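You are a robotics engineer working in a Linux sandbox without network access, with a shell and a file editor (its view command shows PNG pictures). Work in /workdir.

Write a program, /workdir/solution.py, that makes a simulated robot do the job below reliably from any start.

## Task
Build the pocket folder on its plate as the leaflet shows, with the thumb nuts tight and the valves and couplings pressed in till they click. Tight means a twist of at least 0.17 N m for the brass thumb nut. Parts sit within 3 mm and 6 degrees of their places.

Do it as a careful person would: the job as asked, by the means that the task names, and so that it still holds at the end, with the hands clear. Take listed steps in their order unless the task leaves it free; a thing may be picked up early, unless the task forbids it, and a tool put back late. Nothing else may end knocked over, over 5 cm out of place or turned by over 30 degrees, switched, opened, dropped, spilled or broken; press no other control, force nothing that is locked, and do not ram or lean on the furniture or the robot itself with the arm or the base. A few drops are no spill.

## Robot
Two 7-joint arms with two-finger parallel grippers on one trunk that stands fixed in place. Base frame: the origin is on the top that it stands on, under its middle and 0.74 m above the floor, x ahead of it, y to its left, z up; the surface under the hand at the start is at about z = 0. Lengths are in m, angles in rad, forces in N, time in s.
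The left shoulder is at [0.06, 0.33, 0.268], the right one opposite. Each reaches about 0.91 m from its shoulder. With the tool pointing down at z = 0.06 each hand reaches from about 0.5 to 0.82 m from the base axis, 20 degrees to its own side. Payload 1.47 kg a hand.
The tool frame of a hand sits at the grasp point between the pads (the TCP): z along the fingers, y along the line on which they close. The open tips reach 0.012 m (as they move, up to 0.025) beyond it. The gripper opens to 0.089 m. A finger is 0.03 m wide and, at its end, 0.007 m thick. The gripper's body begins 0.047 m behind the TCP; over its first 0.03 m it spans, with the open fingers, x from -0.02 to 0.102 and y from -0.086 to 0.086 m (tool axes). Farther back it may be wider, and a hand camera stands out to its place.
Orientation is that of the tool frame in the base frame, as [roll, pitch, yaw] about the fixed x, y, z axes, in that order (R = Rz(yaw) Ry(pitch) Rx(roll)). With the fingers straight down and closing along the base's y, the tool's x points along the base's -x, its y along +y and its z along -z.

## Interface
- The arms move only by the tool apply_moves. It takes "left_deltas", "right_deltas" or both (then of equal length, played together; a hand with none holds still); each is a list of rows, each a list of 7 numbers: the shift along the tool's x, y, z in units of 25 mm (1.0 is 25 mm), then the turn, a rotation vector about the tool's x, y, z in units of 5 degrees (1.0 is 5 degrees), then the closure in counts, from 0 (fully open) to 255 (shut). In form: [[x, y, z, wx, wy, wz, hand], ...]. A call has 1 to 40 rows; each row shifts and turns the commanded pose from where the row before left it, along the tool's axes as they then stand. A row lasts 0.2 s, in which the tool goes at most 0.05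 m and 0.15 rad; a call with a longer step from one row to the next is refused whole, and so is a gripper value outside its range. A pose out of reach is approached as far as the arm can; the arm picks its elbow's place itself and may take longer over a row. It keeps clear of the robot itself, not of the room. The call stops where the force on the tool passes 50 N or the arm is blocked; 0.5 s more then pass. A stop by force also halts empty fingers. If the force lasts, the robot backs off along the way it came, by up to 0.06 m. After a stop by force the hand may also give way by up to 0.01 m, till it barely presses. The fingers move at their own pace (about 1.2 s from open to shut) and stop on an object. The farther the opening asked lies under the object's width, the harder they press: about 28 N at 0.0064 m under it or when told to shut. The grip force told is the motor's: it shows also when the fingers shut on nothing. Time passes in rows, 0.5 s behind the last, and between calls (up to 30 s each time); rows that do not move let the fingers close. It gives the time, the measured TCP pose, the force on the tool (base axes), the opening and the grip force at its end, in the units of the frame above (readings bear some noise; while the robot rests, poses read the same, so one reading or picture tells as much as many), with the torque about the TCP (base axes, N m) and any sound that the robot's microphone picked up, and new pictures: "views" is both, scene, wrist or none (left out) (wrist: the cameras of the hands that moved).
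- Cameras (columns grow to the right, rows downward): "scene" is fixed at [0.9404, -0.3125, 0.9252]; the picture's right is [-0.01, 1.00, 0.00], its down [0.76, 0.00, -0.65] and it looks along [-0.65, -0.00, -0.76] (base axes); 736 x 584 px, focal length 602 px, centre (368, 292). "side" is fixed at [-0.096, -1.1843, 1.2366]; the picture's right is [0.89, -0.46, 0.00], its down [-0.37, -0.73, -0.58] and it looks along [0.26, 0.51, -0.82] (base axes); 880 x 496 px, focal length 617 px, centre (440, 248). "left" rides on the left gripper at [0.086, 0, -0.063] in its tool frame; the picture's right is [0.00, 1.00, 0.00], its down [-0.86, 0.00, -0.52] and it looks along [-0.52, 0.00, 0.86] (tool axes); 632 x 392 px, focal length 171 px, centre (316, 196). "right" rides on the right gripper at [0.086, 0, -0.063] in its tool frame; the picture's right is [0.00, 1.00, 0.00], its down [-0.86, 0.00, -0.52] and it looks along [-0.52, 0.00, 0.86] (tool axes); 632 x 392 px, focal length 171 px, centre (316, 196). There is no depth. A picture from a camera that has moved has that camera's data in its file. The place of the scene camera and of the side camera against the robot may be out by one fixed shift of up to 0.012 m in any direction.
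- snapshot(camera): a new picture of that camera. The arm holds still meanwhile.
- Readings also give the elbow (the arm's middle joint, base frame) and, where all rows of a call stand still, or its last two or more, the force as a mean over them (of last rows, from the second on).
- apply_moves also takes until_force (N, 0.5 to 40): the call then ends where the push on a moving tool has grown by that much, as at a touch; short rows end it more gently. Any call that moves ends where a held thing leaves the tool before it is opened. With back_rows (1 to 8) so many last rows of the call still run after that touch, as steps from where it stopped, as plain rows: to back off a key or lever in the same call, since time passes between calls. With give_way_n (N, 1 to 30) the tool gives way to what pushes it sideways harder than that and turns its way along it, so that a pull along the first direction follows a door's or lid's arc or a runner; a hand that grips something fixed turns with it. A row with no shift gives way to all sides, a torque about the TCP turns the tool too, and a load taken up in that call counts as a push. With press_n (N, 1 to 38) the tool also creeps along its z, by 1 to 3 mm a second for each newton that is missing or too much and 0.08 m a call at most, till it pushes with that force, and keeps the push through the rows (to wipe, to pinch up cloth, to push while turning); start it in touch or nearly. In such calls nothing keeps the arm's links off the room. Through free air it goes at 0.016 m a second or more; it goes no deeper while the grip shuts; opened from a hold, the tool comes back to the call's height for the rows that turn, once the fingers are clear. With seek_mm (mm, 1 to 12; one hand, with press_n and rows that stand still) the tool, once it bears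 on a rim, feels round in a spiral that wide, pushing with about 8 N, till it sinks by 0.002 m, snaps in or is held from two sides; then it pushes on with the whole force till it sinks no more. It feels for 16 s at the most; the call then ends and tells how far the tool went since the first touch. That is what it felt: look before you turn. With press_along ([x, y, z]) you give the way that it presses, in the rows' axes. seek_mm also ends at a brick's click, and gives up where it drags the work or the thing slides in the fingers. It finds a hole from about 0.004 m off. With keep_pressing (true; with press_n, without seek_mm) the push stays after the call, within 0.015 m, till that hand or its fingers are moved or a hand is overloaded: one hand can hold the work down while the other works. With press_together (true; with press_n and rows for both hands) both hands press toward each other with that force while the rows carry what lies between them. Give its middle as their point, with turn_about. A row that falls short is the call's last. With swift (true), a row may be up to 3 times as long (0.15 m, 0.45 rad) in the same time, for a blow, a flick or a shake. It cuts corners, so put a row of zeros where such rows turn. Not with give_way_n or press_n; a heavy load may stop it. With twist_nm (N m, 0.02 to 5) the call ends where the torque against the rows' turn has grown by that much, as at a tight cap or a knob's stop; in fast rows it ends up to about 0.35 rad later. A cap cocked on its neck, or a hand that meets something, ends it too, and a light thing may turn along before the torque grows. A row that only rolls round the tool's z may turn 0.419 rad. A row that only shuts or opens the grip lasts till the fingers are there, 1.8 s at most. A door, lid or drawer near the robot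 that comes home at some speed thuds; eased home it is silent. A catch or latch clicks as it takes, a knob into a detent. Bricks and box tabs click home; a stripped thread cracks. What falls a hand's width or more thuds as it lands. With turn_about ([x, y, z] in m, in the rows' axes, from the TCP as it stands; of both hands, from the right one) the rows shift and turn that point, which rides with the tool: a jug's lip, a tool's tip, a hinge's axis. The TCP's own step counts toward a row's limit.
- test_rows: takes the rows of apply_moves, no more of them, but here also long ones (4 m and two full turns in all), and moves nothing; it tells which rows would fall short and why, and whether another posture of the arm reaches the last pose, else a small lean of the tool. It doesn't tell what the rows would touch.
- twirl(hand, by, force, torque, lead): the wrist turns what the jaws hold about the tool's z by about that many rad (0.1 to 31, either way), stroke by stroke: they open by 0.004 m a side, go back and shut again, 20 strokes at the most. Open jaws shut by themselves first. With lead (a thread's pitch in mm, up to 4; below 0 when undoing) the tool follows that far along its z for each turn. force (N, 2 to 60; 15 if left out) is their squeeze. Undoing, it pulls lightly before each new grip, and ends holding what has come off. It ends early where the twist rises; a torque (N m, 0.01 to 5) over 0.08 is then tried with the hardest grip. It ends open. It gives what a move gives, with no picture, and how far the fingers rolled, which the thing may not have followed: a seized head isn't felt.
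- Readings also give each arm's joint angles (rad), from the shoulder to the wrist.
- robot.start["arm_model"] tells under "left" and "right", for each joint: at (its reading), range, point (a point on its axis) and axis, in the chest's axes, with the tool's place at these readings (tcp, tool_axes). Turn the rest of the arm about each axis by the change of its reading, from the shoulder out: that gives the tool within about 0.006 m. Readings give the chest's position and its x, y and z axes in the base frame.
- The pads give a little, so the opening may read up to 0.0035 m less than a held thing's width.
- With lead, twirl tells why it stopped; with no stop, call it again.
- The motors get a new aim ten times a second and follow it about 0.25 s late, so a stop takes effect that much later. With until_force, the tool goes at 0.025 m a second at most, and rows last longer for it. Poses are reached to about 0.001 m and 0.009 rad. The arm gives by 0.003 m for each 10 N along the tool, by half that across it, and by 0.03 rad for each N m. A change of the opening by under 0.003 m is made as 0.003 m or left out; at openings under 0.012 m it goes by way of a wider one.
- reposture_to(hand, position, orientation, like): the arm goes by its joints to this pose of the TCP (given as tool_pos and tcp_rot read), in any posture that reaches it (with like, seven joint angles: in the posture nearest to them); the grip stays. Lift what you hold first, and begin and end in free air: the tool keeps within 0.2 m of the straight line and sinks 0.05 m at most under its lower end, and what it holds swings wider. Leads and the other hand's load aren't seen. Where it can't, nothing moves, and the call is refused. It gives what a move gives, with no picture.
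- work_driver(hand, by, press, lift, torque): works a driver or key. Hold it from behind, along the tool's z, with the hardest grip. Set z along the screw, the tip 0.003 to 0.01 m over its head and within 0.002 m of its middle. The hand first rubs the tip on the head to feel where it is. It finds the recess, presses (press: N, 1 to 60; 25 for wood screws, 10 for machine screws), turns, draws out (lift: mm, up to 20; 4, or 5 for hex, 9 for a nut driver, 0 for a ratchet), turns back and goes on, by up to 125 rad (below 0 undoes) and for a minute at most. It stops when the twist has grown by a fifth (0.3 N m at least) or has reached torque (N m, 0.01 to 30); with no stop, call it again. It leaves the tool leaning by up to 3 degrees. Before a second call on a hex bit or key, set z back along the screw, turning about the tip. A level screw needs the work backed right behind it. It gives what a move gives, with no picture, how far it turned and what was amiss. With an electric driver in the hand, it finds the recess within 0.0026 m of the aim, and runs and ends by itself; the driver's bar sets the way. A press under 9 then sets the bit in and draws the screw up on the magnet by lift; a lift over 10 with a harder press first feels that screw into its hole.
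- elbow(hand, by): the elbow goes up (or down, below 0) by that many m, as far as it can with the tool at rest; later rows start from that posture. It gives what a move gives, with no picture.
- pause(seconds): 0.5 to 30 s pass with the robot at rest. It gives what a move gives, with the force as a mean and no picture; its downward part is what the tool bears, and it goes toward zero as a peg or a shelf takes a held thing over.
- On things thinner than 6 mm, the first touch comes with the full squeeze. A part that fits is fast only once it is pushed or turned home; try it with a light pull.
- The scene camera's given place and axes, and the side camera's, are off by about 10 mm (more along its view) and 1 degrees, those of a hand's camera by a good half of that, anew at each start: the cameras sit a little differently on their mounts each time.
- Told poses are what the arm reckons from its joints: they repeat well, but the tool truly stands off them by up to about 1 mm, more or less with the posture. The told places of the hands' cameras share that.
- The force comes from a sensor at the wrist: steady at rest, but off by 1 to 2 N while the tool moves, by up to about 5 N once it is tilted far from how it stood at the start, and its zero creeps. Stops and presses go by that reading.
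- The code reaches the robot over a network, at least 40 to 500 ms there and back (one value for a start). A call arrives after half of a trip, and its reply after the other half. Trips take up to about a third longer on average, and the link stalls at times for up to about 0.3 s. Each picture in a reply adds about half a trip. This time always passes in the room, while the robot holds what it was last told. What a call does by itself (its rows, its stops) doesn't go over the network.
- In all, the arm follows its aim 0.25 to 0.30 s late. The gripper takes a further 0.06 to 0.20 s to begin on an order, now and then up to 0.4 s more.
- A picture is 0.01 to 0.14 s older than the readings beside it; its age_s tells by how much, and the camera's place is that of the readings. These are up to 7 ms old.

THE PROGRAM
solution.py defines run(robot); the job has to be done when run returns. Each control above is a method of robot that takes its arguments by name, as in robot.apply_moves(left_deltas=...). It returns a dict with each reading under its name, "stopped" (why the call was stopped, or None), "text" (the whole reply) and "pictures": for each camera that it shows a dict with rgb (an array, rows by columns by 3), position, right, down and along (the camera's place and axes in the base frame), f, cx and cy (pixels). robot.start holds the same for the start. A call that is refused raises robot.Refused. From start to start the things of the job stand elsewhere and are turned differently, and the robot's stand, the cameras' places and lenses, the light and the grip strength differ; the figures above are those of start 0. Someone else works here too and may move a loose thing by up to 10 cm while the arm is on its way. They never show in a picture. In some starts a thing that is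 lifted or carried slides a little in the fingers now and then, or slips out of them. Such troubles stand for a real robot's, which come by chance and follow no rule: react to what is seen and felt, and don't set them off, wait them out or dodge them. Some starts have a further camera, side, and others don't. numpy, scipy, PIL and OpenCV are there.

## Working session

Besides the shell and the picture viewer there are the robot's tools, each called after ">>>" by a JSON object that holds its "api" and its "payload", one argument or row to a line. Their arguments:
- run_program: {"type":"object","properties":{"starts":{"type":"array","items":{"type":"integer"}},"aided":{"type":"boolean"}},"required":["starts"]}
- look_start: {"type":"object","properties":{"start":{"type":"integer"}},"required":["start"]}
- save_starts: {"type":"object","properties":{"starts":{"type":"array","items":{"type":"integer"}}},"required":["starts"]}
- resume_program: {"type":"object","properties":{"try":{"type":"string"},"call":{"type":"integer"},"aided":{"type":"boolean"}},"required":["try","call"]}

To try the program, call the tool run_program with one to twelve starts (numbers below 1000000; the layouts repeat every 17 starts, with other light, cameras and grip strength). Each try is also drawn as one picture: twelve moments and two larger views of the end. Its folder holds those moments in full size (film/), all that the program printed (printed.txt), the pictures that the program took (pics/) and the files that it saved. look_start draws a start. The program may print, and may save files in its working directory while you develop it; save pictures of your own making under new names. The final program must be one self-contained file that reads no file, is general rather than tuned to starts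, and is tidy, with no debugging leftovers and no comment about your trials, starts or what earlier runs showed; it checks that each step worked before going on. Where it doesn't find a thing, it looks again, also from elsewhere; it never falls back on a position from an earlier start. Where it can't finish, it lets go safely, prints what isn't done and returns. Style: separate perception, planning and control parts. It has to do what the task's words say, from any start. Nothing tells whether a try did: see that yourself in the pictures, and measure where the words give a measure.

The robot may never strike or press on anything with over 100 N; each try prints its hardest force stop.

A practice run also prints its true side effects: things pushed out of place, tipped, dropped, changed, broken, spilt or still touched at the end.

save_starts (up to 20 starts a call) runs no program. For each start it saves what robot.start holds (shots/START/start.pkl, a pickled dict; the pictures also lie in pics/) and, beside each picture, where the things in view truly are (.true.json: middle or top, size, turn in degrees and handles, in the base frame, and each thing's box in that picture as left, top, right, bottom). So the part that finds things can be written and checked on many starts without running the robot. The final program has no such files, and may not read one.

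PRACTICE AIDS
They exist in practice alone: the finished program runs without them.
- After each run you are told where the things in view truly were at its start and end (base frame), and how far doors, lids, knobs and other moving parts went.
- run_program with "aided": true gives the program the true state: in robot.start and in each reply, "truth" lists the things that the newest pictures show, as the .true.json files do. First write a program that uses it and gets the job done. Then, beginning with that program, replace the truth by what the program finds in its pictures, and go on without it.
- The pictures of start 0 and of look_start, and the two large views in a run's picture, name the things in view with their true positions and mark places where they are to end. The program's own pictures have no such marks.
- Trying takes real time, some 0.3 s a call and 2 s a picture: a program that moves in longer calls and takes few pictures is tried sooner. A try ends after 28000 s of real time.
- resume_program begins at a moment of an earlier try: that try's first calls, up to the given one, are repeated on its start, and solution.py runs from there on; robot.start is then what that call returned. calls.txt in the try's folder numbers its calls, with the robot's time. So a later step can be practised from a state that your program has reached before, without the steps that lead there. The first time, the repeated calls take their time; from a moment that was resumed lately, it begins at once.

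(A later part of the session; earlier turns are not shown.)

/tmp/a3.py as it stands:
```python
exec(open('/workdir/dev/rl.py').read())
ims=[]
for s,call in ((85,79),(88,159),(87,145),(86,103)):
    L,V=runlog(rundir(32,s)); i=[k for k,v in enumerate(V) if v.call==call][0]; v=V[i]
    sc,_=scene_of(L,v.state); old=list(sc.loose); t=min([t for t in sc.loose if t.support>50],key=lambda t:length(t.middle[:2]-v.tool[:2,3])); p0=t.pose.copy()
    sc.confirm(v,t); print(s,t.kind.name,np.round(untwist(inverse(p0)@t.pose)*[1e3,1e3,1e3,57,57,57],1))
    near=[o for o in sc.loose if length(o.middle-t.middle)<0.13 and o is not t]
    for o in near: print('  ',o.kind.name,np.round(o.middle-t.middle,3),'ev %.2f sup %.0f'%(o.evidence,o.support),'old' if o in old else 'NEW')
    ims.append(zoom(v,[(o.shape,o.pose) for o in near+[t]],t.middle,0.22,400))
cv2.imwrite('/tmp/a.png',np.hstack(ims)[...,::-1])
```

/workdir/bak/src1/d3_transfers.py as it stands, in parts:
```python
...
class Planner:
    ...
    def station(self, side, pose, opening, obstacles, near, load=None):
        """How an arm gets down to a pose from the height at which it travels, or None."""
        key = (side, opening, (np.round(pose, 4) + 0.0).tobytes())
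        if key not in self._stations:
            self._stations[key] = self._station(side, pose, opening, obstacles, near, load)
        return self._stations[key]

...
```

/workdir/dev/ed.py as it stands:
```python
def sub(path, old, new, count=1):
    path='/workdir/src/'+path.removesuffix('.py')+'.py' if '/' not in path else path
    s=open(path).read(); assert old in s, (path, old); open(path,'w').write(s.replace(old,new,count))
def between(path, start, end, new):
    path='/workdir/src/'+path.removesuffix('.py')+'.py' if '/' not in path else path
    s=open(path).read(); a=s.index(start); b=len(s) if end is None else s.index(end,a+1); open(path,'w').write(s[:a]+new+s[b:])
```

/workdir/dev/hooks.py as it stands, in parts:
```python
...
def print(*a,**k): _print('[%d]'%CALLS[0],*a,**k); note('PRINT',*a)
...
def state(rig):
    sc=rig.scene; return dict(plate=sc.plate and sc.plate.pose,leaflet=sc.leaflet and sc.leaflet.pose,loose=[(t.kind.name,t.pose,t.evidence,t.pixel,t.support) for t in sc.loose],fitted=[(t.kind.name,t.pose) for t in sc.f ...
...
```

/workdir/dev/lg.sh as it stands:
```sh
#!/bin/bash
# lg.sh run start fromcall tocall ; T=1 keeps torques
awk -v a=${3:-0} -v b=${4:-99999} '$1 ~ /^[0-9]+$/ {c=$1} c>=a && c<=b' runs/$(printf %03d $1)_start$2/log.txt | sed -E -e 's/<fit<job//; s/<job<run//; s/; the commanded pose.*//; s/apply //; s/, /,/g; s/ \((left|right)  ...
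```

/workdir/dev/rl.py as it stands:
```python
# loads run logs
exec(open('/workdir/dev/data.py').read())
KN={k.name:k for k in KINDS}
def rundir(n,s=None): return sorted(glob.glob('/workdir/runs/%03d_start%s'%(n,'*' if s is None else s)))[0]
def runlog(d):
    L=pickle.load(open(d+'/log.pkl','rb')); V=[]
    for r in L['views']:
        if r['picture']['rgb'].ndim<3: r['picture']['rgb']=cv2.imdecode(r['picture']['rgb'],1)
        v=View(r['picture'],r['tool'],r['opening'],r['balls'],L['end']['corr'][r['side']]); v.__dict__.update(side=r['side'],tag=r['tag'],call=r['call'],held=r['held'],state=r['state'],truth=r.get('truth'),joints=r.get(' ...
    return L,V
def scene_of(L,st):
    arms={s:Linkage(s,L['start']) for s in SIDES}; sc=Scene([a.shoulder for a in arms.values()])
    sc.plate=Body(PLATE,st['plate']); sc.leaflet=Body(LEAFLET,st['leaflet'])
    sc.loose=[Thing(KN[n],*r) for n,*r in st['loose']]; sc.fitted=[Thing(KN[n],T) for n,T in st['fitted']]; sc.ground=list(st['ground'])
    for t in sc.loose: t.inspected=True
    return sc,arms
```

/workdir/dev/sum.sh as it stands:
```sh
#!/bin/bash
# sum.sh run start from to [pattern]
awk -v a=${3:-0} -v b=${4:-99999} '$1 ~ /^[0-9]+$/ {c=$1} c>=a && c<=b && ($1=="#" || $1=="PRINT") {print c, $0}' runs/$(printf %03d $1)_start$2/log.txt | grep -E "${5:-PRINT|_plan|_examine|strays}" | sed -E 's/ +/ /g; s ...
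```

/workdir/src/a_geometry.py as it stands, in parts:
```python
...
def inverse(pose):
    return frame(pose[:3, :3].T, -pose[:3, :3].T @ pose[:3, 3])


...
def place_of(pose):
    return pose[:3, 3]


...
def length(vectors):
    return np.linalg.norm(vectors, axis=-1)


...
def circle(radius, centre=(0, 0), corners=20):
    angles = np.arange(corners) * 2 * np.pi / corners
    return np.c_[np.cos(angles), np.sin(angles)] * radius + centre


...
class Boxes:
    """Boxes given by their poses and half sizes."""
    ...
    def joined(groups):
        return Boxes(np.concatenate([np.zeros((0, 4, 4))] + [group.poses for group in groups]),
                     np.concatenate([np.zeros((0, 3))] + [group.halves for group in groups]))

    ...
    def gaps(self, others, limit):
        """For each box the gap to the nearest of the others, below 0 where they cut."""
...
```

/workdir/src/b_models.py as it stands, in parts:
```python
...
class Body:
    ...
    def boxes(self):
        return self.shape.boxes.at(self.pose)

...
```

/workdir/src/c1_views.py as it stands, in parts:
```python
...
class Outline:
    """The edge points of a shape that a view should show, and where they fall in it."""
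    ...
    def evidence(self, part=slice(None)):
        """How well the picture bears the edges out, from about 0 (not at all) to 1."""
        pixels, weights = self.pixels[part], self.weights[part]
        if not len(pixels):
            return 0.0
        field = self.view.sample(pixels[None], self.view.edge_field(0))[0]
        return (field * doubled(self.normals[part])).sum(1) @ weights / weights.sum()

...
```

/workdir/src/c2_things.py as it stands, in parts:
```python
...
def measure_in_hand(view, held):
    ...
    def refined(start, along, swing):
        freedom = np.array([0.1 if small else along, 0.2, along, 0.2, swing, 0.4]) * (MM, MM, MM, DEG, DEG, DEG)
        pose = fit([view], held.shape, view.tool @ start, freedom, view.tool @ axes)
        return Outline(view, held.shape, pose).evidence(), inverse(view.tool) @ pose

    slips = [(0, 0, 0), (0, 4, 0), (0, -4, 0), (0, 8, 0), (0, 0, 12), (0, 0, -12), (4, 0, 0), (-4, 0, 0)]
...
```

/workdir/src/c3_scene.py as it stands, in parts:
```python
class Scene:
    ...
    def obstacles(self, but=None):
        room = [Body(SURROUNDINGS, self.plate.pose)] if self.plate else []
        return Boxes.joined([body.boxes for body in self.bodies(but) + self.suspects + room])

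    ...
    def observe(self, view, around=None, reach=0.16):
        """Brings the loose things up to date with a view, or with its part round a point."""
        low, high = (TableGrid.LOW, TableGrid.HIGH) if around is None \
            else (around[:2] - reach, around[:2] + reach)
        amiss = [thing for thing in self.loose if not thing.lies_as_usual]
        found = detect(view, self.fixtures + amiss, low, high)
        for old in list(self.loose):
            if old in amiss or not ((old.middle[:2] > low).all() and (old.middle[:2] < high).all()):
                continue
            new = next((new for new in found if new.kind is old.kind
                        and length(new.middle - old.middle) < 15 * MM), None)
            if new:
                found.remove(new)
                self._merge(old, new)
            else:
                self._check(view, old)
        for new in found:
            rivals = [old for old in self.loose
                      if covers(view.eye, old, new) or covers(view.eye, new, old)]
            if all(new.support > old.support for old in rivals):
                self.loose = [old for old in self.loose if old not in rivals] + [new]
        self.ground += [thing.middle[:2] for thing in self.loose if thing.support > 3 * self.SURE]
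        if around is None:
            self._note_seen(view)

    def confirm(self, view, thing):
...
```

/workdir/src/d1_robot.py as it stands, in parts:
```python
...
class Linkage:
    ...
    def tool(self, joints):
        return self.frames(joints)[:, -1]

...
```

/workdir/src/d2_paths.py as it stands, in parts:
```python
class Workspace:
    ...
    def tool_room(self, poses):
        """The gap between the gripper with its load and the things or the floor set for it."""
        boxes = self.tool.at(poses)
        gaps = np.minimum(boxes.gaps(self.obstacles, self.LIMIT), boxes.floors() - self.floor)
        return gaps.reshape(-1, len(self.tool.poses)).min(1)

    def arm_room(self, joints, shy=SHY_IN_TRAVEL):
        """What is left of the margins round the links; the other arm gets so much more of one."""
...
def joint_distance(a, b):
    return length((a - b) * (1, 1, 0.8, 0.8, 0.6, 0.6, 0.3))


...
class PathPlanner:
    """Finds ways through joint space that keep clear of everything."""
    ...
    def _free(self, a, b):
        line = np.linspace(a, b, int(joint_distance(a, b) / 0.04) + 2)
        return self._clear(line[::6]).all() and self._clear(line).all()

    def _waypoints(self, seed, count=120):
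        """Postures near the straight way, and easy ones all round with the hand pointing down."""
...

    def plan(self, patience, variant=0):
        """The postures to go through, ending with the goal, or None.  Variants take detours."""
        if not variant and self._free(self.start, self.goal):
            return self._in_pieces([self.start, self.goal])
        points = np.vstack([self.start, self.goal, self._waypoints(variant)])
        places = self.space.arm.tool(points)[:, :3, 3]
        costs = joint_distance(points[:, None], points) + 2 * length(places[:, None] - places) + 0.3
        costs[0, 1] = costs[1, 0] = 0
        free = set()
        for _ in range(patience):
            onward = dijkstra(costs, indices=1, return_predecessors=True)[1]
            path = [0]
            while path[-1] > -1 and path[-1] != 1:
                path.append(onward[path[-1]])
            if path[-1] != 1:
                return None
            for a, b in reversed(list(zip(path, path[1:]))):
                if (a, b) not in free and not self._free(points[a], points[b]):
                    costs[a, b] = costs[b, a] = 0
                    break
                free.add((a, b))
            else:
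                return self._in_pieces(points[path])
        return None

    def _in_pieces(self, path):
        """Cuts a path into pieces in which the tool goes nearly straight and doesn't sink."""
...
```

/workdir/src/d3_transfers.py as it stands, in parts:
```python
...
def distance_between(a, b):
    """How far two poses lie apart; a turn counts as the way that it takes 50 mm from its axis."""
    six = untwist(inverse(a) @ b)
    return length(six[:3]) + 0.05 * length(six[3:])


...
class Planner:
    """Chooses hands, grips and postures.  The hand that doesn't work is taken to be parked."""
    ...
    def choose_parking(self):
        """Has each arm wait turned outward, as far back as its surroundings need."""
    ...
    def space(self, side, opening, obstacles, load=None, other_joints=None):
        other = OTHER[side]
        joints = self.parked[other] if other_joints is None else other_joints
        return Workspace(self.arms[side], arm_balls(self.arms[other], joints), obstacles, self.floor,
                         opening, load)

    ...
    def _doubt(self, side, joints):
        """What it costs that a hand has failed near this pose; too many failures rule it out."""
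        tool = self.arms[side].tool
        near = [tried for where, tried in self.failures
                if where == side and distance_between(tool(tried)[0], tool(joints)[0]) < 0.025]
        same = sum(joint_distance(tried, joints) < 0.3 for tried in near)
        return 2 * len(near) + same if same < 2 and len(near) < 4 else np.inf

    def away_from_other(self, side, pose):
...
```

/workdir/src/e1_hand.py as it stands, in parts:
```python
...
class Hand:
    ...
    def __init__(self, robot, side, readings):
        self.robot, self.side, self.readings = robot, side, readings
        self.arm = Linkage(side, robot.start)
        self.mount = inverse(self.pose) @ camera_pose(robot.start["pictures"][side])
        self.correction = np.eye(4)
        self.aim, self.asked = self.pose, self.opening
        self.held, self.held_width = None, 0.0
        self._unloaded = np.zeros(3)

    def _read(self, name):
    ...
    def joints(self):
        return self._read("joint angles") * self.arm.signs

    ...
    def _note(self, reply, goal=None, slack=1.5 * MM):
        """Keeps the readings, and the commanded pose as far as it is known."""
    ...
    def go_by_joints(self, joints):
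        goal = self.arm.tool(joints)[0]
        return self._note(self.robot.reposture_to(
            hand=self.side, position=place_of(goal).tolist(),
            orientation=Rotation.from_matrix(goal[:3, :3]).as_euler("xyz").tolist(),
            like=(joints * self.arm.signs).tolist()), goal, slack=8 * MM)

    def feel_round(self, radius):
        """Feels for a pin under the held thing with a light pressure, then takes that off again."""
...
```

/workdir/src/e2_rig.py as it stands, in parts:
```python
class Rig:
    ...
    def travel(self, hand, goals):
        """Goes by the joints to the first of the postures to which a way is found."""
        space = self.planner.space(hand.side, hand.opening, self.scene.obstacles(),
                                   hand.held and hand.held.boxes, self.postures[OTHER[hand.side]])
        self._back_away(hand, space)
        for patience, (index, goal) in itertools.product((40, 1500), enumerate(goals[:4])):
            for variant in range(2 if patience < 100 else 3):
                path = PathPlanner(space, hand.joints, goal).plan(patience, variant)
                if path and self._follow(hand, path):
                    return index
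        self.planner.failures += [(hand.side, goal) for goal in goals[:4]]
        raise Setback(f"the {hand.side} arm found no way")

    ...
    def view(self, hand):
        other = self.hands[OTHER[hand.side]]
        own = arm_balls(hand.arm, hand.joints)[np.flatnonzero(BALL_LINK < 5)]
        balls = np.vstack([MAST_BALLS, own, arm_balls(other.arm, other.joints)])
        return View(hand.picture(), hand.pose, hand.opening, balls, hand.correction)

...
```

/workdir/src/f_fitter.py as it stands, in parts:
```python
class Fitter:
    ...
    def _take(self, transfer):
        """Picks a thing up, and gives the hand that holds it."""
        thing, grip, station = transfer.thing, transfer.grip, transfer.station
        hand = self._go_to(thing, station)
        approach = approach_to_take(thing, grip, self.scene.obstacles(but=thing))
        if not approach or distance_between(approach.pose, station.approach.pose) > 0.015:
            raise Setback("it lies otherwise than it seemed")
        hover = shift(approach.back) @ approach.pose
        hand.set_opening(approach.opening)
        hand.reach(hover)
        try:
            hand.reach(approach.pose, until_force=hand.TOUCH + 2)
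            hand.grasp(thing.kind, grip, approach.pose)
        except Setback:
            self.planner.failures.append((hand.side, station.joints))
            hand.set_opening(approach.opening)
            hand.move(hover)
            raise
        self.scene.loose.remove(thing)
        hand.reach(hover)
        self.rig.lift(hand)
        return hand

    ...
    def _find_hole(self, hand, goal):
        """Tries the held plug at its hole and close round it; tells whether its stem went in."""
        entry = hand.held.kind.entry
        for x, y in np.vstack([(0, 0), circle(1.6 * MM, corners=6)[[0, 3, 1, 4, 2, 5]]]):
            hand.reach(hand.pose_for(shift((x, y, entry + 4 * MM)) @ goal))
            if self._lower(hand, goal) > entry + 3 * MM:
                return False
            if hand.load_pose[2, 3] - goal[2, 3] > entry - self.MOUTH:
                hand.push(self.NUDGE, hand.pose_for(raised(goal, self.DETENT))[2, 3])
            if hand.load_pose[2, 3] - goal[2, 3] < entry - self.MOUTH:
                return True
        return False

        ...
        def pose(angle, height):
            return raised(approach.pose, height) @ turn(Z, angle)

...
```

View /tmp/a.png

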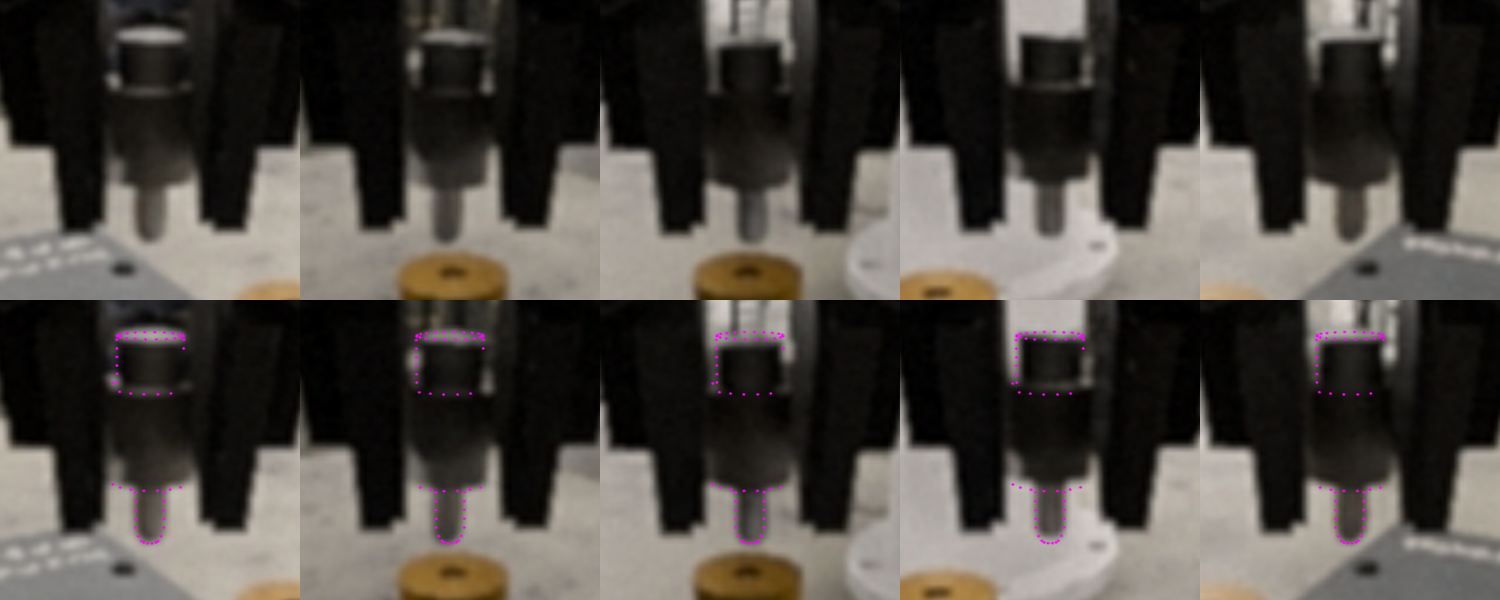

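```bash
cd /workdir; cat > /tmp/e.py <<'E'
exec(open('/workdir/dev/ed.py').read())
sub('c2_things','''        return Outline(view, held.shape, pose).evidence(), inverse(view.tool) @ pose
''','''        swung = length(np.cross(pose[:3, 2], (view.tool @ held.pose)[:3, 2]))
        return Outline(view, held.shape, pose).evidence() - 0.4 * swung * small, inverse(view.tool) @ pose
''')
sub('f_fitter','''        for x, y in np.vstack([(0, 0), circle(1.6 * MM, corners=6)[[0, 3, 1, 4, 2, 5]]]):
''','''        ring = circle(1.6 * MM, corners=6)[[3, 0, 2, 4, 1, 5]]
        for x, y in np.vstack([(0, 0), ring, 2 * ring[:2]]):
''')
sub('c3_scene','''            if all(new.support > old.support for old in rivals):
                self.loose = [old for old in self.loose if old not in rivals] + [new]
''','''            if all(new.support > old.support for old in rivals):
                self.loose = [old for old in self.loose if old not in rivals] + [new]
        solid = Boxes.joined([thing.boxes for thing in self.loose if thing.support > 10 * self.SURE])
        self.loose = [thing for thing in self.loose if thing.support > 5 * self.SURE
                      or thing.boxes.gaps(solid, MM).min() > -MM]
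''')
sub('f_fitter','''        if not approach or distance_between(approach.pose, station.approach.pose) > 0.015:
''','''        if not approach or distance_between(approach.pose, station.approach.pose) > 0.015:
            self.planner.failures += [] if approach else [(hand.side, station.joints)]
''')
E
python /tmp/e.py; OMP_NUM_THREADS=1 python /tmp/a3.py | sed -E 's/ +/ /g'; W=190 dev/lg.sh 32 87 90 112 | cut -c1-190;  W=170 dev/lg.sh 32 87 695 790 | grep -vE "set_open|snap" | head -70
```

```text
85 template [-0.8 -0.3 0.3 -0.4 -0.3 -0.4]
88 template [ 1.4 -0.2 -0.2 -0.2 -0.1 -0.1]
87 template [ 0.2 0. 0.2 -0.1 -0.1 -0.3]
86 long bar [-2.2 -0.8 -0. 0.2 0.1 0.2]
 short bar [-0.032 0.101 0. ] ev 0.66 sup 51 old
90 206s l repos travel<park<use [ 61. 700.6 379.9] F [0.2,0.0,0.0] w 0.0887 q [-1.337,-0.351,-0.183,1.95,-0.061,1.541,0.066]
91 212s r repos travel<look<look_at [-392.4 -438.9 366.7] F [0.1,-0.1,-0.3] w 0.0887 q [-1.529,-0.333,-1.145,1.77,-0.353,1.445,1.047]
92 214s r repos travel<look<look_at [-320.7 -189.3 288.2] F [0.6,-0.8,0.0] w 0.0887 q [-1.705,0.372,-1.515,2.004,-0.482,1.503,1.358]
93 216s r repos travel<look<look_at [-125.3 -94.4 435.5] F [0.0,-2.5,-1.6] w 0.0887 q [-1.897,1.059,-1.857,2.238,-0.632,1.576,1.691]
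94 218s r repos travel<look<look_at [ -74.3 -121.5 126.7] F [-0.1,-1.4,0.0] w 0.0887 q [-1.721,0.85,-1.749,2.742,0.07,1.066,1.948]
95 219s r look<look_at<search [ -74. -122. 126.7] F [0.0,-1.4,0.1] w 0.0887
96 snap right look<look_at<search view 20
97 224s r repos travel<look<look_at [-120.8 -153.2 74.9] F [0.2,0.0,-0.8] w 0.0887 q [-1.791,0.836,-2.096,2.93,1.08,1.045,0.956]
98 225s r look<look_at<inspect [-120.7 -153.3 74.9] F [0.1,0.1,-0.8] w 0.0887
99 snap right look<look_at<inspect view 21
 # inspect valve [-0.036 -0.106 0.007] sup 88 px 0.51 ev 0.72 cpu 1.2
PRINT no view: the right arm found no way
PRINT no view: the right arm found no way
PRINT no view: the right arm found no way
PRINT no view: the right arm found no way
PRINT no view: the right arm found no way
PRINT no view: the right arm found no way
PRINT no view: the right arm found no way
PRINT no view: the right arm found no way
 # inspect valve [0.034 0.085 0.007] sup 8 px 1.42 ev 0.41 GONE cpu 137.8
100 258s r repos travel<look<look_at [ -63.2 -261.2 109.9] F [-1.1,-1.2,-1.0] w 0.0887 q [-1.815,0.901,-1.92,2.731,0.597,1.639,2.204]
101 259s r repos travel<look<look_at [ -32.9 -276.9 127.1] F [-1.4,-1.9,-0.9] w 0.0887 q [-1.813,0.939,-1.806,2.695,0.478,1.758,2.429]
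102 260s r look<look_at<search [ -33.1 -277. 127. ] F [-1.3,-1.9,-0.9] w 0.0887
103 snap right look<look_at<search view 22
PRINT no view: the right arm found no way
PRINT no view: the right arm found no way
104 292s r repos travel<park<use [-256.1 -72.7 355.5] F [0.6,0.0,-0.3] w 0.0887 q [-1.735,1.258,-2.166,2.459,0.588,0.876,2.197]
105 294s r repos travel<park<use [-282.1 -130.3 245. ] F [-0.5,-0.5,0.7] w 0.0887 q [-1.939,0.869,-1.799,2.101,0.297,1.361,2.164]
106 295s r repos travel<park<use [-282.8 -192.7 294. ] F [-0.5,-1.3,-0.2] w 0.0887 q [-2.121,0.49,-1.461,1.752,0.007,1.831,2.124]
107 297s r repos travel<park<use [-303.1 -352.5 445.7] F [-0.9,-0.6,-0.2] w 0.0887 q [-2.246,-0.283,-0.728,1.6,-0.047,1.862,0.733]
108 300s r repos travel<park<use [ -96.5 -664.6 379.8] F [-0.3,0.0,-0.2] w 0.0887 q [-2.114,-0.349,0.082,1.953,0.028,1.539,-0.031]
109 302s l repos travel<look<look_at [604. 447. 364.5] F [0.5,-0.2,0.6] w 0.0887 q [-0.208,0.101,0.031,1.592,-0.091,1.243,-0.148]
110 304s l repos travel<look<look_at [637.1 52.5 337.9] F [-0.2,-0.2,0.2] w 0.0887 q [0.332,0.323,0.164,1.417,-0.113,1.096,-0.255]
111 306s l repos travel<look<look_at [ 387.3 -304.9 305.6] F [-0.4,0.0,0.6] w 0.0887 q [0.909,0.538,0.253,1.253,-0.126,0.942,-0.358]
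112 308s l repos travel<look<look_at [ 278.5 -398.7 149.4] F [-0.8,-0.2,-0.1] w 0.0887 q [1.042,0.792,0.291,1.361,-0.04,0.496,-0.346]
696 1459s r tighten [242.8 225.1 117.4] F [-0.1,0.3,-0.1] w 0.0332
 # measure_seated ev 0.87 [ 0. 0.5 -0. -0. 0. 0. ]
 # measure_seated ev 0.46 [-0.1 0.5 -0. -0. -0. 0. ]
 # measure_seated ev 0.39 [-0. 1. -0. -0. -0. -0.]
 # measure_seated ev 0.87 [-0. -0.5 -0. 0. -0. 0. ]
 # stands_at thumb nut True
 # search True lacks [('valve',1)]
 # _plan thumb nut right c4.9 tilt-30 op12 at [0.097 0.251 0.007] cpu 1.1
699 1463s r _back_away<travel<arrive [268.3 210.5 116.9] F [0.1,0.3,0.1] w 0.036
700 1466s r repos travel<arrive<_go_to [214.9 187.3 92.1] F [0.2,0.2,0.4] w 0.036 q [0.965,0.312,0.323,2.157,-0.305,0.48,0.88]
701 1468s r repos travel<arrive<_go_to [114.2 222.6 116.3] F [0.8,1.0,-0.1] w 0.036 q [1.438,0.257,-0.005,2.189,0.878,0.414,1.716]
702 1469s r reach<arrive<_go_to [114.6 221.9 82.5] F [0.7,0.7,-0.1] w 0.036
 # confirm True ev 0.82 sup 369 [0.0975 0.2515 0.0069]
704 1471s r reach<_take<fit [114.6 221.9 82.7] F [0.7,0.8,-0.2] w 0.036
705 1473s r reach<_take<fit [104.8 238.3 50.2] F [0.6,0.9,-0.1] w 0.036 right hand out of reach,approached as far as the arm can: row 3 (row 3: the arm would meet the rob
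706 1474s r reach<_take<fit [104.8 238.2 50.1] F [0.7,0.9,0.0] w 0.036 right hand out of reach,approached as far as the arm can: row 1 (row 1: the arm would meet the robo
707 1475s r reach<_take<fit [104.8 238.2 50.1] F [0.8,0.9,-0.1] w 0.036 right hand out of reach,approached as far as the arm can: row 1 (row 1: the arm would meet the rob
708 1476s r _take<fit [114.5 222.5 83.3] F [0.7,1.0,-0.2] w 0.036
PRINT thumb nut: the right hand fell short of its goal
709 1478s r lift<clear_hands<fit [114.3 222.5 113.4] F [0.8,0.9,-0.1] w 0.036
710 1480s r repos travel<park<use [237.7 151.9 183.8] F [1.2,0.8,-0.2] w 0.036 q [1.196,0.031,-0.099,2.257,0.766,0.658,1.367]
711 1482s r repos travel<park<use [ 448. -200.1 482.9] F [0.1,0.0,0.5] w 0.036 q [0.035,-0.389,0.122,1.787,0.262,1.459,0.803]
712 1484s r repos travel<park<use [ 131.3 -380.9 648.5] F [-0.2,0.0,-1.2] w 0.036 q [-1.049,-0.812,0.288,1.323,-0.25,2.257,0.257]
713 1486s r repos travel<park<use [ -17.2 -508.6 502.8] F [0.4,0.7,0.2] w 0.036 q [-1.745,-0.524,-0.035,1.672,-0.148,2.246,0.243]
714 1488s r repos travel<park<use [ -96.9 -665.7 379.7] F [0.1,0.4,0.1] w 0.036 q [-2.11,-0.349,0.08,1.953,0.03,1.538,-0.024]
715 1491s l repos travel<look<look_at [344.3 343.6 273.6] F [0.1,-0.2,0.6] w 0.0304 q [-0.675,-0.597,0.476,2.356,0.25,1.506,1.316]
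715 REFUSED reposture_to travel<look<look_at it found no way there; nothing [0.136 0.187 0.102] [-0.06 -0.85 1.16 2.76 0.58 1.48 2.55]
716 1493s l repos travel<look<look_at [255.4 197.4 187.2] F [0.1,-0.3,1.0] w 0.0304 q [-0.375,-0.737,0.829,2.56,0.422,1.497,1.925]
716 REFUSED reposture_to travel<look<look_at it found no way there; nothing [0.136 0.187 0.102] [-0.06 -0.85 1.16 2.76 0.58 1.48 2.55]
717 1494s l repos travel<look<look_at [193.1 176.6 142.5] F [0.7,-0.2,1.2] w 0.0304 q [-0.208,-0.784,0.988,2.662,0.494,1.482,2.246]
717 REFUSED reposture_to travel<look<look_at it found no way there; nothing [0.136 0.187 0.102] [-0.06 -0.85 1.16 2.76 0.58 1.48 2.55]
718 1495s l repos travel<look<look_at [163.2 178.8 121.2] F [0.6,-0.3,1.1] w 0.0304 q [-0.127,-0.806,1.073,2.71,0.531,1.477,2.403]
718 REFUSED reposture_to travel<look<look_at it found no way there; nothing [0.136 0.187 0.102] [-0.06 -0.85 1.16 2.76 0.58 1.48 2.55]
719 1496s l repos travel<look<look_at [143.4 177.3 117.9] F [0.7,-0.1,1.3] w 0.0304 q [-0.035,-0.867,1.18,2.698,0.513,1.504,2.485]
719 REFUSED reposture_to travel<look<look_at it found no way there; nothing [0.136 0.187 0.102] [-0.06 -0.85 1.16 2.76 0.58 1.48 2.55]
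720 1498s l repos travel<look<look_at [140. 183. 110.1] F [0.8,-0.2,1.1] w 0.0304 q [-0.045,-0.867,1.168,2.731,0.552,1.497,2.51]
720 REFUSED reposture_to travel<look<look_at it found no way there; nothing [0.136 0.187 0.102] [-0.06 -0.85 1.16 2.76 0.58 1.48 2.55]
720 REFUSED reposture_to travel<look<look_at it found no way there; nothing [0.138 0.185 0.106] [-0.05 -0.86 1.17 2.74 0.57 1.49 2.53]
721 1499s l repos travel<look<look_at [138.8 184.8 108.5] F [0.8,-0.3,1.3] w 0.0304 q [-0.045,-0.869,1.168,2.738,0.559,1.497,2.519]
722 1500s l repos travel<look<look_at [138.3 185.2 105.9] F [0.7,-0.2,1.2] w 0.0304 q [-0.045,-0.85,1.162,2.745,0.56,1.485,2.539]
722 REFUSED reposture_to travel<look<look_at it found no way there; nothing [0.136 0.187 0.102] [-0.06 -0.85 1.16 2.76 0.58 1.48 2.55]
722 REFUSED reposture_to travel<look<look_at it found no way there; nothing [0.137 0.186 0.104] [-0.05 -0.85 1.16 2.75 0.57 1.48 2.54]
723 1504s l repos travel<look<look_at [165.8 200.8 101. ] F [0.9,-0.4,1.4] w 0.0304 q [-0.367,-0.002,1.22,2.557,0.023,1.454,-0.712]
724 1507s l repos travel<look<look_at [178.2 187. 82.9] F [0.6,-0.4,1.2] w 0.0304 q [-0.745,0.644,1.419,2.508,-0.319,1.454,-2.529]
725 1508s l look<look_at<look_round [178.2 187. 82.9] F [0.6,-0.5,1.2] w 0.0304
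 # search True lacks [('valve',1)]
 # _plan thumb nut left c6.3 tilt45 op12 at [0.098 0.251 0.007] cpu 1.1
727 REFUSED reposture_to travel<arrive<_go_to it found no way there; nothing [0.122 0.209 0.115] [-0.75 0.89 1.79 2.66 -0.5 1.66 -2.45]
728 1513s l repos travel<arrive<_go_to [140.1 196. 100.8] F [1.0,-0.4,1.3] w 0.0357 q [-0.745,0.803,1.607,2.583,-0.433,1.573,-2.464]
728 REFUSED reposture_to travel<arrive<_go_to it found no way there; nothing [0.122 0.209 0.115] [-0.75 0.89 1.79 2.66 -0.5 1.66 -2.45]
728 REFUSED reposture_to travel<arrive<_go_to it found no way there; nothing [0.129 0.202 0.108] [-0.75 0.85 1.7 2.62 -0.47 1.62 -2.46]
729 1514s l repos travel<arrive<_go_to [133.9 199.3 105. ] F [0.9,-0.4,1.1] w 0.0357 q [-0.747,0.843,1.651,2.604,-0.459,1.602,-2.454]
729 REFUSED reposture_to travel<arrive<_go_to it found no way there; nothing [0.129 0.202 0.108] [-0.75 0.85 1.7 2.62 -0.47 1.62 -2.46]
729 REFUSED reposture_to travel<arrive<_go_to it found no way there; nothing [0.102 0.193 0.125] [-0.72 0.93 1.71 2.62 -0.4 1.64 -2.49]
730 1515s l repos travel<arrive<_go_to [117.2 196. 114.3] F [0.8,-0.2,1.2] w 0.0357 q [-0.735,0.916,1.682,2.616,-0.445,1.63,-2.447]
730 REFUSED reposture_to travel<arrive<_go_to it found no way there; nothing [0.102 0.193 0.125] [-0.72 0.93 1.71 2.62 -0.4 1.64 -2.49]
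730 REFUSED reposture_to travel<arrive<_go_to it found no way there; nothing [0.11 0.195 0.119] [-0.73 0.92 1.7 2.62 -0.42 1.63 -2.47]
730 REFUSED reposture_to travel<arrive<_go_to it found no way there; nothing [0.113 0.196 0.117] [-0.73 0.92 1.69 2.62 -0.43 1.63 -2.46]
730 REFUSED reposture_to travel<arrive<_go_to it found no way there; nothing [0.122 0.209 0.115] [-0.75 0.89 1.79 2.66 -0.5 1.66 -2.45]
730 REFUSED reposture_to travel<arrive<_go_to it found no way there; nothing [0.119 0.203 0.115] [-0.74 0.9 1.74 2.64 -0.47 1.65 -2.45]
730 REFUSED reposture_to travel<arrive<_go_to it found no way there; nothing [0.118 0.2 0.114] [-0.74 0.91 1.71 2.63 -0.46 1.64 -2.45]
730 REFUSED reposture_to travel<arrive<_go_to it found no way there; nothing [0.118 0.198 0.114] [-0.74 0.91 1.7 2.62 -0.45 1.63 -2.45]
730 REFUSED reposture_to travel<arrive<_go_to it found no way there; nothing [0.094 0.193 0.131] [-0.71 0.97 1.73 2.63 -0.39 1.65 -2.49]
730 REFUSED reposture_to travel<arrive<_go_to it found no way there; nothing [0.105 0.194 0.122] [-0.72 0.94 1.71 2.62 -0.42 1.64 -2.47]
730 REFUSED reposture_to travel<arrive<_go_to it found no way there; nothing [0.111 0.195 0.118] [-0.73 0.93 1.69 2.62 -0.43 1.64 -2.46]
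730 REFUSED reposture_to travel<arrive<_go_to it found no way there; nothing [0.114 0.196 0.116] [-0.73 0.92 1.69 2.62 -0.44 1.63 -2.45]
730 REFUSED reposture_to travel<arrive<_go_to it found no way there; nothing [0.118 0.203 0.124] [-0.81 0.95 1.72 2.62 -0.43 1.66 -2.43]
730 REFUSED reposture_to travel<arrive<_go_to it found no way there; nothing [0.118 0.2 0.119] [-0.77 0.93 1.7 2.62 -0.44 1.65 -2.44]
730 REFUSED reposture_to travel<arrive<_go_to it found no way there; nothing [0.117 0.198 0.117] [-0.75 0.92 1.69 2.62 -0.44 1.64 -2.44]
730 REFUSED reposture_to travel<arrive<_go_to it found no way there; nothing [0.117 0.197 0.115] [-0.74 0.92 1.69 2.62 -0.44 1.63 -2.44]
```

```bash
cd /workdir; W=150 dev/sum.sh 32 87 600 900 "PRINT|_plan|confirm F"; W=200 dev/lg.sh 32 87 731 812 | grep -E "_take|fit \[" | grep -vE "set_open|snap|REFUSED|repos" | cut -c1-200 | head -24; grep -c REFUSED runs/032*/log.txt; python - <<'E'
exec(open('/workdir/dev/rl.py').read())
L,V=runlog(rundir(32,87)); v=[v for v in V if v.call>700][0]; print([(n,np.round(T[:3,3],3)) for n,T,*r in v.state['loose'] if 'nut' in n]); sc,arms=scene_of(L,v.state); print([a.shoulder for a in arms.values()])
E
```

```text
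697 _plan thumb nut right c4.9 tilt-30 op12 at [.097 .251 .007] cpu 1.1
708 PRINT thumb nut: the right hand fell short of its goal
726 _plan thumb nut left c6.3 tilt45 op12 at [.098 .251 .007] cpu 1.1
730 PRINT thumb nut: the left arm found no way
733 _plan thumb nut right c7.6 tilt-30 op12 at [.098 .251 .007] cpu 1.2
747 PRINT thumb nut: the right hand fell short of its goal
765 _plan thumb nut left c8.6 tilt45 op12 at [.098 .251 .007] cpu 20.7
770 PRINT thumb nut: the left arm found no way
773 _plan thumb nut left c8.8 tilt-30 op12 at [.098 .251 .007] cpu 20.9
781 PRINT thumb nut: the left hand fell short of its goal
785 _plan thumb nut left c6.4 tilt-38 op12 at [.098 .251 .007] cpu 1.3
879 _plan RELAY down [1. -. -.] valve left c0.9 tilt0 op12 at [.208 .006 .007] cpu 6.2
743 1542s r reach<_take<fit [115.2 222.1 82.8] F [0.6,1.0,-0.2] w 0.036
744 1544s r reach<_take<fit [105.3 238.7 49.7] F [0.7,0.8,-0.3] w 0.036 right hand out of reach,approached as far as the arm can: row 3 (row 3: the arm would meet the robot's body; short by 0.02 m and
745 1545s r reach<_take<fit [105.1 238.5 49.6] F [0.6,0.7,-0.3] w 0.036 right hand out of reach,approached as far as the arm can: row 1 (row 1: the arm would meet the robot's body; short by 0.022 m an
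746 1546s r reach<_take<fit [105.1 238.5 49.7] F [0.5,0.7,-0.4] w 0.036 right hand out of reach,approached as far as the arm can: row 1 (row 1: the arm would meet the robot's body; short by 0.022 m an
747 1547s r _take<fit [114.4 222.3 82.6] F [0.5,1.0,-0.3] w 0.036
748 1549s r lift<clear_hands<fit [114.2 222.2 113.2] F [0.8,0.8,-0.5] w 0.036
777 1644s l reach<_take<fit [115.3 221.8 83. ] F [0.7,-0.4,1.0] w 0.0357
778 1646s l reach<_take<fit [105.5 238.5 49.9] F [0.6,-0.3,1.2] w 0.0357 left hand out of reach,approached as far as the arm can: row 3 (row 3: the arm would meet the robot's body; short by 0.02 m and
779 1647s l reach<_take<fit [105.4 238.4 50. ] F [0.7,-0.3,1.2] w 0.0357 left hand out of reach,approached as far as the arm can: row 1 (row 1: the arm would meet the robot's body; short by 0.022 m an
780 1648s l reach<_take<fit [105.5 238.4 50. ] F [0.7,-0.3,1.2] w 0.0357 left hand out of reach,approached as far as the arm can: row 1 (row 1: the arm would meet the robot's body; short by 0.022 m an
781 1650s l _take<fit [114.5 222.5 83.2] F [1.0,-0.3,1.0] w 0.0357
782 1651s l lift<clear_hands<fit [114.2 222.5 113. ] F [0.7,-0.3,1.0] w 0.0357
789 1667s l reach<_take<fit [ 99.1 207.9 78.5] F [0.7,-0.1,1.4] w 0.0357
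790 1670s l reach<_take<fit [ 98.8 244.4 31.4] F [1.0,-0.3,1.3] w 0.0357
792 1674s l reach<_take<fit [ 98.3 207.9 78.7] F [0.8,0.0,1.0] w 0.0248
793 1675s l lift<_take<fit [ 98.9 207.7 116.4] F [0.8,-0.2,0.9] w 0.0248
800 1684s l _leave<fit [291.5 68.8 126. ] F [-0.2,-0.2,0.8] w 0.0319
runs/032_start85/log.txt:28
runs/032_start86/log.txt:29
runs/032_start87/log.txt:67
runs/032_start88/log.txt:5
runs/032_start89/log.txt:18
runs/032_start90/log.txt:32
[('thumb nut', array([ 0.097,  0.251, -0.   ]))]
[array([0.0601, 0.3301, 0.268 ]), array([ 0.0601, -0.3299,  0.268 ])]
```

```bash
cd /workdir; cat > /tmp/e.py <<'E'
exec(open('/workdir/dev/ed.py').read())
sub('d2_paths','''    def plan(self, patience, variant=0):
        """The postures to go through, ending with the goal, or None.  Variants take detours."""
        if not variant and self._free(self.start, self.goal):
            return self._in_pieces([self.start, self.goal])
        points = np.vstack([self.start, self.goal, self._waypoints(variant)])
        places = self.space.arm.tool(points)[:, :3, 3]
        costs = joint_distance(points[:, None], points) + 2 * length(places[:, None] - places) + 0.3
        costs[0, 1] = costs[1, 0] = 0
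''','''    def plan(self, patience, variant=0, trail=()):
        """The postures to go through, ending with the goal, or None.

        Variants take detours.  The trail leads back the way the arm came, and is taken gladly.
        """
        if not variant and self._free(self.start, self.goal):
            return self._in_pieces([self.start, self.goal])
        points = np.vstack([self.start, self.goal, *trail, self._waypoints(variant)])
        places = self.space.arm.tool(points)[:, :3, 3]
        costs = joint_distance(points[:, None], points) + 2 * length(places[:, None] - places) + 0.3
        back = [0, *range(2, 2 + len(trail))]
        costs[back[1:], back[:-1]] = costs[back[:-1], back[1:]] = 0.05
        costs[0, 1] = costs[1, 0] = 0
''')
sub('e2_rig','''        for patience, (index, goal) in itertools.product((40, 1500), enumerate(goals[:4])):
            for variant in range(2 if patience < 100 else 3):
                path = PathPlanner(space, hand.joints, goal).plan(patience, variant)
''','''        for (patience, steps_back), (index, goal) in itertools.product(((40, 0), (150, 12), (1500, 3)),
                                                                       enumerate(goals[:4])):
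            for variant in range(2 if patience < 1000 else 3):
                path = PathPlanner(space, hand.joints, goal).plan(patience, variant, hand.trail[:steps_back])
''')
sub('e1_hand','''        self._unloaded = np.zeros(3)
''','''        self.trail, self._unloaded = [], np.zeros(3)
''')
sub('e1_hand','''        goal = self.arm.tool(joints)[0]
        return self._note(self.robot.reposture_to(
            hand=self.side, position=place_of(goal).tolist(),
            orientation=Rotation.from_matrix(goal[:3, :3]).as_euler("xyz").tolist(),
            like=(joints * self.arm.signs).tolist()), goal, slack=8 * MM)
''','''        goal = self.arm.tool(joints)[0]
        reply = self.robot.reposture_to(hand=self.side, position=place_of(goal).tolist(),
                                        orientation=Rotation.from_matrix(goal[:3, :3]).as_euler("xyz").tolist(),
                                        like=(joints * self.arm.signs).tolist())
        self.trail[:0] = [joints, self.joints]
        return self._note(reply, goal, slack=8 * MM)
''')
sub('d3_transfers','''        near = [tried for where, tried in self.failures
                if where == side and distance_between(tool(tried)[0], tool(joints)[0]) < 0.025]
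        same = sum(joint_distance(tried, joints) < 0.3 for tried in near)
        return 2 * len(near) + same if same < 2 and len(near) < 4 else np.inf
''','''        near = [(where, tried) for where, tried in self.failures
                if distance_between(self.arms[where].tool(tried)[0], pose) < 0.025]
        own = [tried for where, tried in near if where == side]
        same = sum(joint_distance(tried, joints) < 0.3 for tried in own)
        return 3 * len(near) + same if same < 2 and len(own) < 4 else np.inf
''')
sub('d3_transfers','''        tool = self.arms[side].tool
''','''        pose = self.arms[side].tool(joints)[0]
''')
E
python /tmp/e.py; cat > /tmp/a6.py <<'E'
exec(open('/workdir/dev/rl.py').read())
L,V=runlog(rundir(32,87)); v=[v for v in V if v.call==99][0]; sc,arms=scene_of(L,v.state)
pl=Planner(sc,arms,dict(v.joints)); pl.choose_parking(); pl.floor=PARTS_HEIGHT
Q=np.array([[-1.791,0.836,-2.096,2.93,1.08,1.045,0.956],[-1.721,0.85,-1.749,2.742,0.07,1.066,1.948],[-1.897,1.059,-1.857,2.238,-0.632,1.576,1.691],[-1.705,0.372,-1.515,2.004,-0.482,1.503,1.358],[-1.529,-0.333,-1.145,1.77,-0.353,1.445,1.047],pl.parked['right']])
trail=[q for a,b in zip(Q,Q[1:]) for q in (a,b)]
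sp=pl.space('right',FULL_OPENING,sc.obstacles(),None,v.joints['left']); q=v.joints['right']; print(sp.arm_room(q),sp.tool_room(arms['right'].tool(q)))
for pat,n in ((40,0),(150,12),(1500,3)):
  for var in (0,1):
    t=time.time(); p=PathPlanner(sp,q,pl.parked['right']).plan(pat,var,trail[:n]); print(pat,var,p and len(p),'%.1f'%(time.time()-t))
E
OMP_NUM_THREADS=1 python /tmp/a6.py
```

```text
[0.0378] [0.0252]
40 0 None 0.1
40 1 None 0.1
150 0 11 0.1
150 1 11 0.1
1500 0 None 2.1
1500 1 None 1.7
```

```bash
cd /workdir && cat dev/build.py && wc -l src/*.py && ls runs | tail -5 && cat solution.py
```

```text
import glob
s=''.join(open(f).read() for f in sorted(glob.glob('/workdir/src/*.py')))
open('/workdir/solution.py','w').write(s); compile(s,'solution.py','exec'); print(len(s.split('\n')),'lines, longest',max(map(len,s.split('\n'))))
   272 src/a_geometry.py
   363 src/b_models.py
   325 src/c1_views.py
   200 src/c2_things.py
   150 src/c2b_strays.py
   170 src/c3_scene.py
   112 src/d1_robot.py
   171 src/d2_paths.py
   446 src/d3_transfers.py
   197 src/e1_hand.py
   250 src/e2_rig.py
   334 src/f_fitter.py
    41 src/g_job.py
  3031 total
032_start86
032_start87
032_start88
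032_start89
032_start90
exec(open('/workdir/dev/hooks.py').read())
run=devjob(ORDER)
```

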